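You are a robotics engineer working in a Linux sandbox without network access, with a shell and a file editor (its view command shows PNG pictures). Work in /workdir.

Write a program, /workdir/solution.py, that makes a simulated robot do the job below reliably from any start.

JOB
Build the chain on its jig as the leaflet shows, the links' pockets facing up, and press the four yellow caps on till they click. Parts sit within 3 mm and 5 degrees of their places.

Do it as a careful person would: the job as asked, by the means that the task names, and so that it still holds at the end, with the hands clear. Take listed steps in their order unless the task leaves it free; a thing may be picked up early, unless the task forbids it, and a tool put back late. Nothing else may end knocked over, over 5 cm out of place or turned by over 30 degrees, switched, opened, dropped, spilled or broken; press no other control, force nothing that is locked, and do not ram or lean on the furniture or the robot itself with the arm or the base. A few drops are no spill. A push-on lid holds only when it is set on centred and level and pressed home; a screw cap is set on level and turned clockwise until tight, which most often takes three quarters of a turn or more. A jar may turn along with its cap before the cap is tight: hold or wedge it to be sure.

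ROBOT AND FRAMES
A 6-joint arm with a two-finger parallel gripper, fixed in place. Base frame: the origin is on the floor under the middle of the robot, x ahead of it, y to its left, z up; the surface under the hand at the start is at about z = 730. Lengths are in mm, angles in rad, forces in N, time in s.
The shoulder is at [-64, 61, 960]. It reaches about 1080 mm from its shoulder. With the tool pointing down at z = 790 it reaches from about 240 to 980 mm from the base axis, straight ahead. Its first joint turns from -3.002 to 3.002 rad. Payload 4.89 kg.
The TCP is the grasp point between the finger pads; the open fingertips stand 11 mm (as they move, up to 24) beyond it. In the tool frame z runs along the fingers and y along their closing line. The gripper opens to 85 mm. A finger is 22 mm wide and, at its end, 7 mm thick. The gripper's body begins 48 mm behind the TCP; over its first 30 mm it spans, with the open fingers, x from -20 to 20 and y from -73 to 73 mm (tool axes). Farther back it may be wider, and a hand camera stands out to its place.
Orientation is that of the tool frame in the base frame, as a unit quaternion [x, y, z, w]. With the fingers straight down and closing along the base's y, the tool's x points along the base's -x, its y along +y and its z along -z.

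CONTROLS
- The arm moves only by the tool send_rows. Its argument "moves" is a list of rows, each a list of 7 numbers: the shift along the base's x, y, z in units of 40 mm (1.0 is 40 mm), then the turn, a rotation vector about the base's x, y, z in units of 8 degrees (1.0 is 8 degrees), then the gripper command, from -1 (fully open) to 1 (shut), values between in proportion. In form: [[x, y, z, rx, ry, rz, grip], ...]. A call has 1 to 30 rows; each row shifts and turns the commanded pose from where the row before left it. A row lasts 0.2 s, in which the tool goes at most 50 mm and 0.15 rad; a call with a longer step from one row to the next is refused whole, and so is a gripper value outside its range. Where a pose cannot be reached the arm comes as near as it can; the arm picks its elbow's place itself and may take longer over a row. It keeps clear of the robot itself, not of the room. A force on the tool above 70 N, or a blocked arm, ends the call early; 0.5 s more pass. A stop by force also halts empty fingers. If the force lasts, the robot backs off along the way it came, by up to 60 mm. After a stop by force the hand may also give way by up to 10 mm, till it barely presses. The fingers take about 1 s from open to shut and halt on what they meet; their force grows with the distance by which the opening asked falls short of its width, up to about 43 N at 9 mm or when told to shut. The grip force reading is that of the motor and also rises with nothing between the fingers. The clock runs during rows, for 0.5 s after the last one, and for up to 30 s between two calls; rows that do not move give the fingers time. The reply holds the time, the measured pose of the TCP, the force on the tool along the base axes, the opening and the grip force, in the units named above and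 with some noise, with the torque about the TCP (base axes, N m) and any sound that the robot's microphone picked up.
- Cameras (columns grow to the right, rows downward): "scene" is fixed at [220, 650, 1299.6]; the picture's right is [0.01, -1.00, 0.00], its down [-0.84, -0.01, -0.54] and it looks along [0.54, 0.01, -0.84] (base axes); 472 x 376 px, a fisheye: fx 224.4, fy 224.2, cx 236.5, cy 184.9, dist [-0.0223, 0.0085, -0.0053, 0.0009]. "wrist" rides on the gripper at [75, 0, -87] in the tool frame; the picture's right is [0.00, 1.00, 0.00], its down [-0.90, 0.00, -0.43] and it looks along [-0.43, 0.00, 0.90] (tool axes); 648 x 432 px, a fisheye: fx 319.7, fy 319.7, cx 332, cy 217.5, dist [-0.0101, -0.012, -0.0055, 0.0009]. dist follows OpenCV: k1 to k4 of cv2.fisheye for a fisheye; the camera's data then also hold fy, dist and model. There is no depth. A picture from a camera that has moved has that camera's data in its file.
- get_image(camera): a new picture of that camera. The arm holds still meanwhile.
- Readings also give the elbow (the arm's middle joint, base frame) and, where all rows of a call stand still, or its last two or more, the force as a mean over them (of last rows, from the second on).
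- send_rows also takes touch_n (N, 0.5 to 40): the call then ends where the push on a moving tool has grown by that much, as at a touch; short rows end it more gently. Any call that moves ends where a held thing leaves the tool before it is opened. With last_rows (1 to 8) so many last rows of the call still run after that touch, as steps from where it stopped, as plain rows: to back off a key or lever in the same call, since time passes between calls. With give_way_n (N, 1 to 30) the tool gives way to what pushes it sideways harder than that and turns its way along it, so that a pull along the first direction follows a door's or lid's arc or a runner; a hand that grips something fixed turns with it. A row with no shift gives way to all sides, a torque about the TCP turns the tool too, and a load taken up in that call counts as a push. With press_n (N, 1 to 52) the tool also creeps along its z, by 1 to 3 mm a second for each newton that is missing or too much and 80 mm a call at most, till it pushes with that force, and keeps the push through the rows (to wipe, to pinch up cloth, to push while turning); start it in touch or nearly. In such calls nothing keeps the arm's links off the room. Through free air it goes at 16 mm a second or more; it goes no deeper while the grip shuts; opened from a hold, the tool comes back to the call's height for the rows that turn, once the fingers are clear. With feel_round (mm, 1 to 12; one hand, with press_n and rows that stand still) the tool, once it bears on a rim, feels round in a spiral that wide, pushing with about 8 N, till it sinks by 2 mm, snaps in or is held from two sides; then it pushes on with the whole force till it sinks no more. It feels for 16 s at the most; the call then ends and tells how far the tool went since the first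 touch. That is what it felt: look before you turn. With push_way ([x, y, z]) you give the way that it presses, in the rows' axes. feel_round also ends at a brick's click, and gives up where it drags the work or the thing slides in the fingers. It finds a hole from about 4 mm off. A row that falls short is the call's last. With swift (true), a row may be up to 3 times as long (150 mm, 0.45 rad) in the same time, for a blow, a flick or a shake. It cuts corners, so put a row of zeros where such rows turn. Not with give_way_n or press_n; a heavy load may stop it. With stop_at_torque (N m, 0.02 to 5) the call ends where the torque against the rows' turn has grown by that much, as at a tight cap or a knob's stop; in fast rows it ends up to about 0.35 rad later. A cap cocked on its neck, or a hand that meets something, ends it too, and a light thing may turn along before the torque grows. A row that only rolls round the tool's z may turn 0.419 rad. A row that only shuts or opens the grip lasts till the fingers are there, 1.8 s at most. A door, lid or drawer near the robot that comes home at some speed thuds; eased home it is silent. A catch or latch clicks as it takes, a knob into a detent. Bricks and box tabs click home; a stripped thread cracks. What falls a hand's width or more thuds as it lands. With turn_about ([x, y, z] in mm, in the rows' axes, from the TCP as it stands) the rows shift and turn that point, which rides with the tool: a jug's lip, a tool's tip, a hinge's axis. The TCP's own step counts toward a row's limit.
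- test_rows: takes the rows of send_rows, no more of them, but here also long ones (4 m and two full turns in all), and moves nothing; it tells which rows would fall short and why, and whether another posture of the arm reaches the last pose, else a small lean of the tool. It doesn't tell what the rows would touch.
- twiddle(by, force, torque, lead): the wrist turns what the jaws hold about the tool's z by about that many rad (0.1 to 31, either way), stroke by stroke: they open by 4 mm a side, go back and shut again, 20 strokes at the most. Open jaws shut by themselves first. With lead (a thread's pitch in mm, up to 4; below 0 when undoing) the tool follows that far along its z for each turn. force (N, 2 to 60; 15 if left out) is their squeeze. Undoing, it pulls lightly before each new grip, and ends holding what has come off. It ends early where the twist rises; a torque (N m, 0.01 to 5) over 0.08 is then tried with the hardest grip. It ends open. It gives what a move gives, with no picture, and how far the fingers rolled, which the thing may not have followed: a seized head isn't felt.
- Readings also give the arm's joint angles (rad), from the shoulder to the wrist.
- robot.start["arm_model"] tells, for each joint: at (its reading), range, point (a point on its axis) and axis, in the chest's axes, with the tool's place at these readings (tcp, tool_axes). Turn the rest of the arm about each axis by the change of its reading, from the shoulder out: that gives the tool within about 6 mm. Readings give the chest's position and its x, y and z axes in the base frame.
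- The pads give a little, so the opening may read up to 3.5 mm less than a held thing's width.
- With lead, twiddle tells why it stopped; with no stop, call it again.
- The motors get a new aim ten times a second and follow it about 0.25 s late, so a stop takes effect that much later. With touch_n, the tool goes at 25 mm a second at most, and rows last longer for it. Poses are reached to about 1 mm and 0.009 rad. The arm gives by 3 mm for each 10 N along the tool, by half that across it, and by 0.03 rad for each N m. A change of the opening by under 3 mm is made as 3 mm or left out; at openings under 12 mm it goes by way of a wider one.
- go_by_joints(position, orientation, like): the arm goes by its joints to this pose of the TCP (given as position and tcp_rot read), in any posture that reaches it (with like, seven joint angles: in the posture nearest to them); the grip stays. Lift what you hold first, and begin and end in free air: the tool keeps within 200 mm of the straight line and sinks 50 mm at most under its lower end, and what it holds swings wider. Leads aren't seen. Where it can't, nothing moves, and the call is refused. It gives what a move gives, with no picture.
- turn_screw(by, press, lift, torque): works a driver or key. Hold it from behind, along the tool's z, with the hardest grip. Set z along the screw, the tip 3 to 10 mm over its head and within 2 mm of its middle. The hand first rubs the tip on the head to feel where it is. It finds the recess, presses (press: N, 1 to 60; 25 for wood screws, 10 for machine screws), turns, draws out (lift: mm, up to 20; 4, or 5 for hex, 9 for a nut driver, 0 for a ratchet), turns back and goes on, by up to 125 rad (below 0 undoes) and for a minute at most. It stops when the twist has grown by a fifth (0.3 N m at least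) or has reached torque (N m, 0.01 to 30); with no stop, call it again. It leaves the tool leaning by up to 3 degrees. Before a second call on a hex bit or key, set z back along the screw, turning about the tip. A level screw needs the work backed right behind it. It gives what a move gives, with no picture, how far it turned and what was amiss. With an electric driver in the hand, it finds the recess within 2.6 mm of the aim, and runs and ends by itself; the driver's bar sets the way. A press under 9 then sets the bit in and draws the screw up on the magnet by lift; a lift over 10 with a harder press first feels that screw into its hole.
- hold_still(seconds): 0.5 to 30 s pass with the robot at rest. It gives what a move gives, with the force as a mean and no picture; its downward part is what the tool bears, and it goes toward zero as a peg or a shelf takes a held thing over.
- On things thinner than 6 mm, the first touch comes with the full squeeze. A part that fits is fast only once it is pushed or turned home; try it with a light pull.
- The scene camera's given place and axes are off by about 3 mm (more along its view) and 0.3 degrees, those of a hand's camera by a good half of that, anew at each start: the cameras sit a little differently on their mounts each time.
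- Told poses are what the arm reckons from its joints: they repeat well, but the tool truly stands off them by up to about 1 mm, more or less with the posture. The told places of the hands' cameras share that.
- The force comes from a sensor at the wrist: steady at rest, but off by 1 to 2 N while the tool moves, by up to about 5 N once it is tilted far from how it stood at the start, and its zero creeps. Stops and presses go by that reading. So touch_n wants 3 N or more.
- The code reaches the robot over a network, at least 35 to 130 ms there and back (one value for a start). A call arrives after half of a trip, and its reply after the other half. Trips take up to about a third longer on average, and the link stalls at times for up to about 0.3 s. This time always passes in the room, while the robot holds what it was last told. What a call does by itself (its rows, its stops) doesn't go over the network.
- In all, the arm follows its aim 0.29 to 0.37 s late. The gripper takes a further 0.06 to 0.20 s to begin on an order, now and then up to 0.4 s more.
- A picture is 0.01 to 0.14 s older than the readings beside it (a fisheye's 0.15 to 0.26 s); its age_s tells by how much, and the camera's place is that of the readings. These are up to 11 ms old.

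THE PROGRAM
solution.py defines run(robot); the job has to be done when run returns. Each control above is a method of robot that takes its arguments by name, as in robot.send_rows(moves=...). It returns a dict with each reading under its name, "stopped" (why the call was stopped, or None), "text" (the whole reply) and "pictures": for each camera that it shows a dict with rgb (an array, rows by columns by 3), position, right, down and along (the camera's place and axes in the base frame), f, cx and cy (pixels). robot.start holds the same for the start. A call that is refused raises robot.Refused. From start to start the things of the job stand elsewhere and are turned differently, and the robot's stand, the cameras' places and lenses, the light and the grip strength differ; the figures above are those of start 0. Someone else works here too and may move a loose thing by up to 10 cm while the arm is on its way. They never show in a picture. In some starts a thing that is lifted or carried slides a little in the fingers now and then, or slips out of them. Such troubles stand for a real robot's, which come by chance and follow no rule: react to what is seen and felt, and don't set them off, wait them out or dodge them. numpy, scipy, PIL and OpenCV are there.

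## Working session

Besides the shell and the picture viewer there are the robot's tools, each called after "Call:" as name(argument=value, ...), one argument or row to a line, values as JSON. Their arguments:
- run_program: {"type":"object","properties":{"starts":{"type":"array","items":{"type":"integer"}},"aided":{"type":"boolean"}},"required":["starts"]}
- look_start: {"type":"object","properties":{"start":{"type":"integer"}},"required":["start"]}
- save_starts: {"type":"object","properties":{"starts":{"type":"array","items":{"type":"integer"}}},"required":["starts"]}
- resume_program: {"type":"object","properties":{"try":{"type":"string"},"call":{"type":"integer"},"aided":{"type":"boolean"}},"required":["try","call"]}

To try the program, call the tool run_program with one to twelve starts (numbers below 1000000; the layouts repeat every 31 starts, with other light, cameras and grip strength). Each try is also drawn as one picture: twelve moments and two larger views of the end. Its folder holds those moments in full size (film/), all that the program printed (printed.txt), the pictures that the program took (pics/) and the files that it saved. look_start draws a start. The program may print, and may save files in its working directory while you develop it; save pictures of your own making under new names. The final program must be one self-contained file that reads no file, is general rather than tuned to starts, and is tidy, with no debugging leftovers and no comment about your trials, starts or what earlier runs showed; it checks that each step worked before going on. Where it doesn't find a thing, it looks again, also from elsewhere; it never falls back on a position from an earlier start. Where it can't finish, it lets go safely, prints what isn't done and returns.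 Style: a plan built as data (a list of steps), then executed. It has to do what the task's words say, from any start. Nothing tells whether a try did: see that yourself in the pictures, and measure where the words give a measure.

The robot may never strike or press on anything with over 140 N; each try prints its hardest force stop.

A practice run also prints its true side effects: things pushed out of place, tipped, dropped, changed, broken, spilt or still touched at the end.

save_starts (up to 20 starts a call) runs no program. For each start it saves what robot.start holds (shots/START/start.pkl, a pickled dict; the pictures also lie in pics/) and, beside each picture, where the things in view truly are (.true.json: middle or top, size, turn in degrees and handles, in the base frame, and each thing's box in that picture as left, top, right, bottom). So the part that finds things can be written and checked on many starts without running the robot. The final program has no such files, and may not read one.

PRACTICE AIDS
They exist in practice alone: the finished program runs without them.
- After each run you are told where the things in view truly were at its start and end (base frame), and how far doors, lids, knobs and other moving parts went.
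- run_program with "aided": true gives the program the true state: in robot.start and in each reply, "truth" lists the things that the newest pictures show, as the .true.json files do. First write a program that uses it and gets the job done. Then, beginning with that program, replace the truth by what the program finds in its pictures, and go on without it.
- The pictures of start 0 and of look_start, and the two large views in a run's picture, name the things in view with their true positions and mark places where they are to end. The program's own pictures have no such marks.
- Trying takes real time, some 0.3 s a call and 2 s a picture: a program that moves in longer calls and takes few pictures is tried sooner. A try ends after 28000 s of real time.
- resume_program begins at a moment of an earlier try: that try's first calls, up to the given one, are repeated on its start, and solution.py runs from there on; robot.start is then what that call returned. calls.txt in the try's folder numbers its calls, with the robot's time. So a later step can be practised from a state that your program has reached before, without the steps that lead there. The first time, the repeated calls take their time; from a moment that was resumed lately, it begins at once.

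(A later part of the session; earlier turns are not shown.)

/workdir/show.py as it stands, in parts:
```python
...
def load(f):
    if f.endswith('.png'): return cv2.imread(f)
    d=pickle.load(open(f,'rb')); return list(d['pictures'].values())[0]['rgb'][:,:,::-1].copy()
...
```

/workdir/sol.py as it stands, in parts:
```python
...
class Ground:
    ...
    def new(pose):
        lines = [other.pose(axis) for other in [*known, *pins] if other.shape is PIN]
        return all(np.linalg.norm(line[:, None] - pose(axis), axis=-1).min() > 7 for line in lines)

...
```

View /tmp/end031.png

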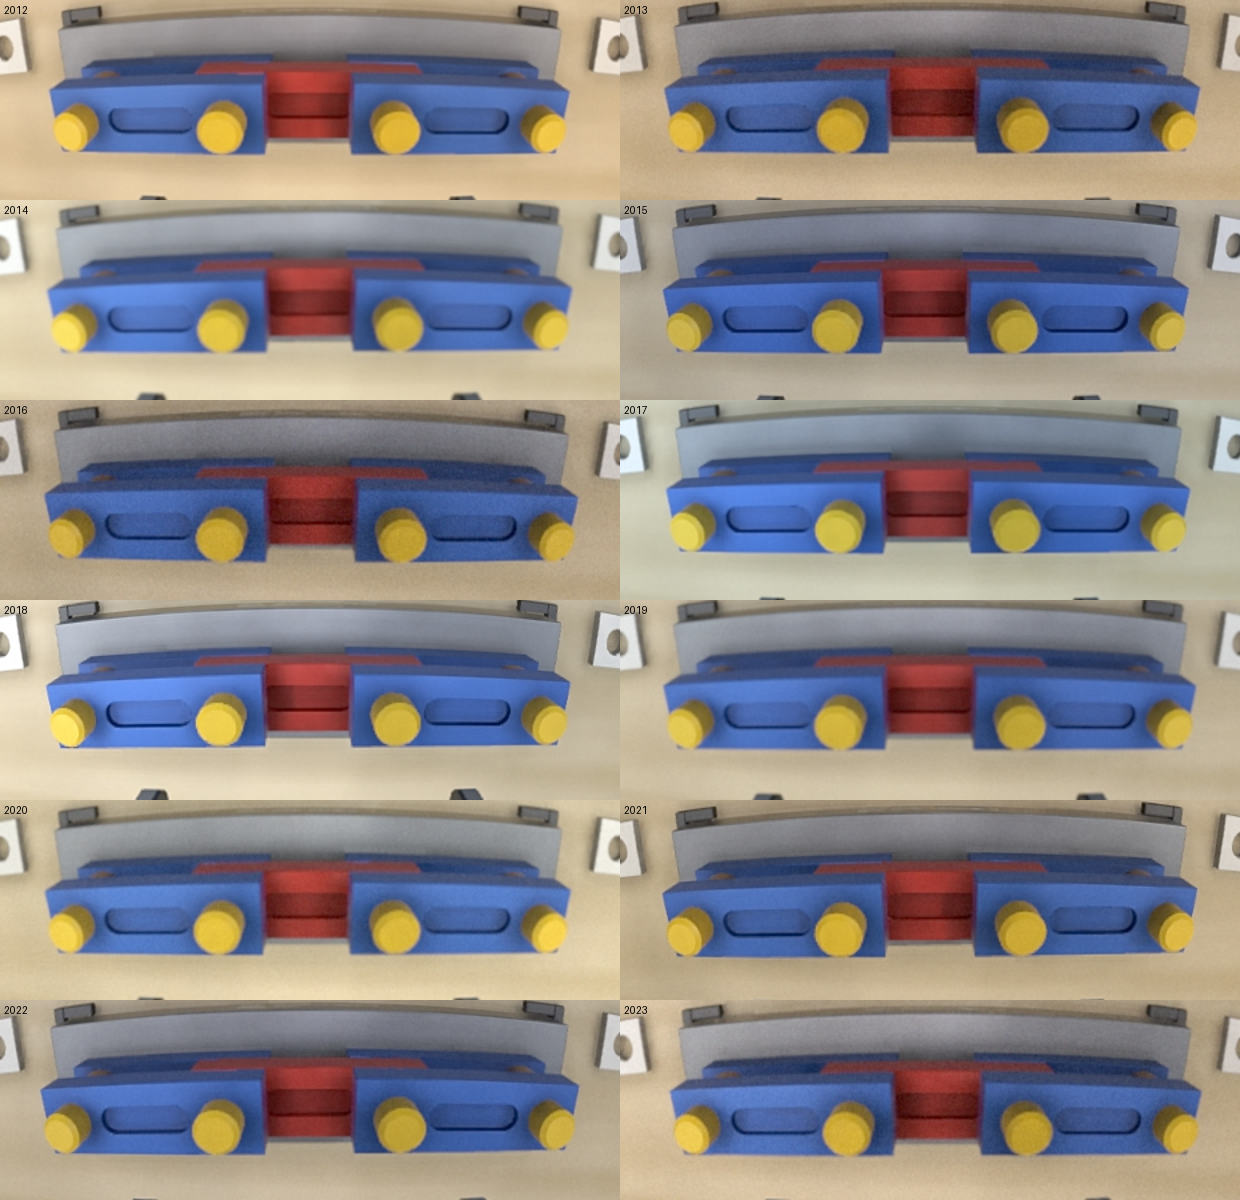

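```bash
cd /workdir; python3 - <<'E'
from PIL import Image, ImageDraw
import numpy as np, glob, json, cv2
ds=sorted(glob.glob('runs/030_start*'))+sorted(glob.glob('runs/031_start*'))
def proj(c,P):
    d=P-np.array(c['position']); x=d@np.array(c['right']); y=d@np.array(c['down']); z=d@np.array(c['along'])
    r=np.hypot(x,y); th=np.arctan2(r,z); k=c['dist']
    t=th*(1+k[0]*th**2+k[1]*th**4+k[2]*th**6+k[3]*th**8)
    return c['cx']+c['f']*t*x/np.maximum(r,1e-9), c['cy']+c['fy']*t*y/np.maximum(r,1e-9)
W,H=420,110
im=Image.new('RGB',(W*3,H*8))
ex=np.array([1,-1,0])/2**.5; ey=np.array([1,1,0])/2**.5
for i,d in enumerate(ds):
    ws=sorted(glob.glob(d+'/pics/*_wrist.png'))
    c=json.load(open(ws[-1][:-3]+'json')); a=np.asarray(Image.open(ws[-1]).convert('RGB')).astype(float)
    # jig middle from the red link in the last picture
    gx,gy=np.meshgrid(np.arange(300,750,2.),np.arange(380,700,2.))
    u,v=proj(c,np.stack([gx,gy,np.full_like(gx,798)],-1)); w=cv2.remap(a.astype('f4'),u.astype('f4'),v.astype('f4'),1)
    m=(w[...,0]>2*w[...,1])&(w[...,0]>2*w[...,2])&(w[...,0]>60)
    mid=np.array([np.median(gx[m]),np.median(gy[m]),782.])
    sx,sy=np.meshgrid(np.linspace(-140,140,W),np.linspace(37,-37,H))
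    P=mid+sx[...,None]*ex+sy[...,None]*ey
    best=None
    for f in ws:
        c=json.load(open(f[:-3]+'json'))
        if np.linalg.norm(np.array(c['position'])-mid)>260: continue
        a=np.asarray(Image.open(f).convert('RGB')).astype('f4')
        u,v=proj(c,P); w=cv2.remap(a,u.astype('f4'),v.astype('f4'),1)
        red=((w[...,0]>2*w[...,1])&(w[...,0]>2*w[...,2])&(w[...,0]>60))[30:80,170:250].mean()
        b=(w[...,2]>1.5*w[...,0])&(w[...,2]>40)
        s=min(b[35:75,70:150].mean(),b[35:75,270:350].mean())
        if red>0.3 and s>0.5 and best: break
        if red<0.05 and s>0.85:
            q=-abs((np.array(c['position'])-mid)@ex)
            if best is None or q>best[0]: best=(q,f,w)
    t=Image.fromarray((255*(best[2]/255)**0.7).astype('uint8')) if best else Image.new('RGB',(W,H))
    ImageDraw.Draw(t).text((3,2),d[-4:]+' '+(best[1][-13:-10] if best else ''),fill=(0,0,0))
    im.paste(t,((i%3)*W,(i//3)*H))
im.save('/tmp/low.png')
E
```

```text
(no output)
```

View /tmp/low.png

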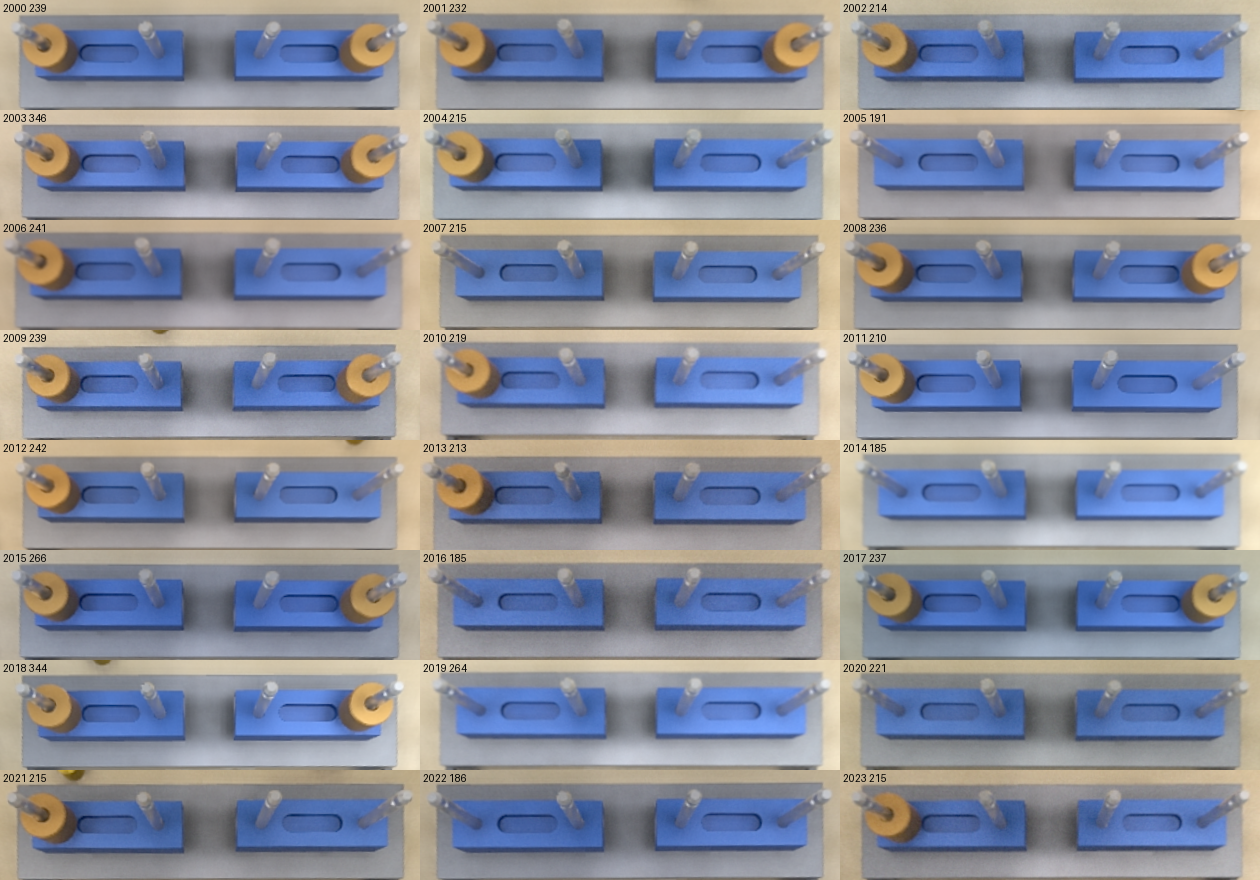

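```bash
cd /workdir; cat runs/03[01]_start*/printed.txt | sed 's/.*: //' | sort | uniq -c; echo "slip tries: $(grep -l slipped runs/03[01]_start*/printed.txt | wc -l)  miss tries: $(grep -l missed runs/03[01]_start*/printed.txt | wc -l)"; md5sum solution.py runs/03[01]_start*/solution.py | cut -d' ' -f1 | sort | uniq -c; grep -nE "open\(|pickle|imread|imwrite|np\.load|np\.save|truth|^import|^from" solution.py; grep -niE "click" solution.py
```

```text
      7 the blue link slipped out of the fingers
      2 the cap slipped out of the fingers
      3 the fingers missed the blue link
      3 the fingers missed the cap
      1 the fingers missed the roller
      1 the pin slipped out of the fingers
      1 the red link slipped out of the fingers
      5 the roller slipped out of the fingers
slip tries: 10  miss tries: 7
     25 9f1b5ce995ee1c8dbbbc99ce84de9b34
8:from collections import Counter
9:from contextlib import suppress
10:from dataclasses import dataclass
11:from itertools import islice, product
13:import cv2
14:import numpy as np
15:from scipy.spatial.transform import Rotation
829:        self.robot, self.held, self.command, self.clicked = robot, None, -1.0, False
837:        self.clicked |= any(sound in str(reply.get("heard")) for sound in ("snap", "click"))
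1118:        self.loose, self.built, self.clicked = [], [], set()
1369:        """Press a cap till it clicks: in the grip if it is held, and then with the shut fingertips."""
1376:            if arm.clicked:
1381:        if arm.clicked:
1382:            self.clicked.add(step)
1395:        that has clicked stays: pulling it would lift the whole chain."""
1401:            if not self.in_place(step, self.close_views(self.target(step))) and step not in self.clicked:
1460:        self.arm.clicked = False
1467:        self.arm.clicked = False
1507:        elif step.shape is CAP and step not in builder.clicked:
1508:            print(f"Pressed, but no click was heard: {step.title}")
```

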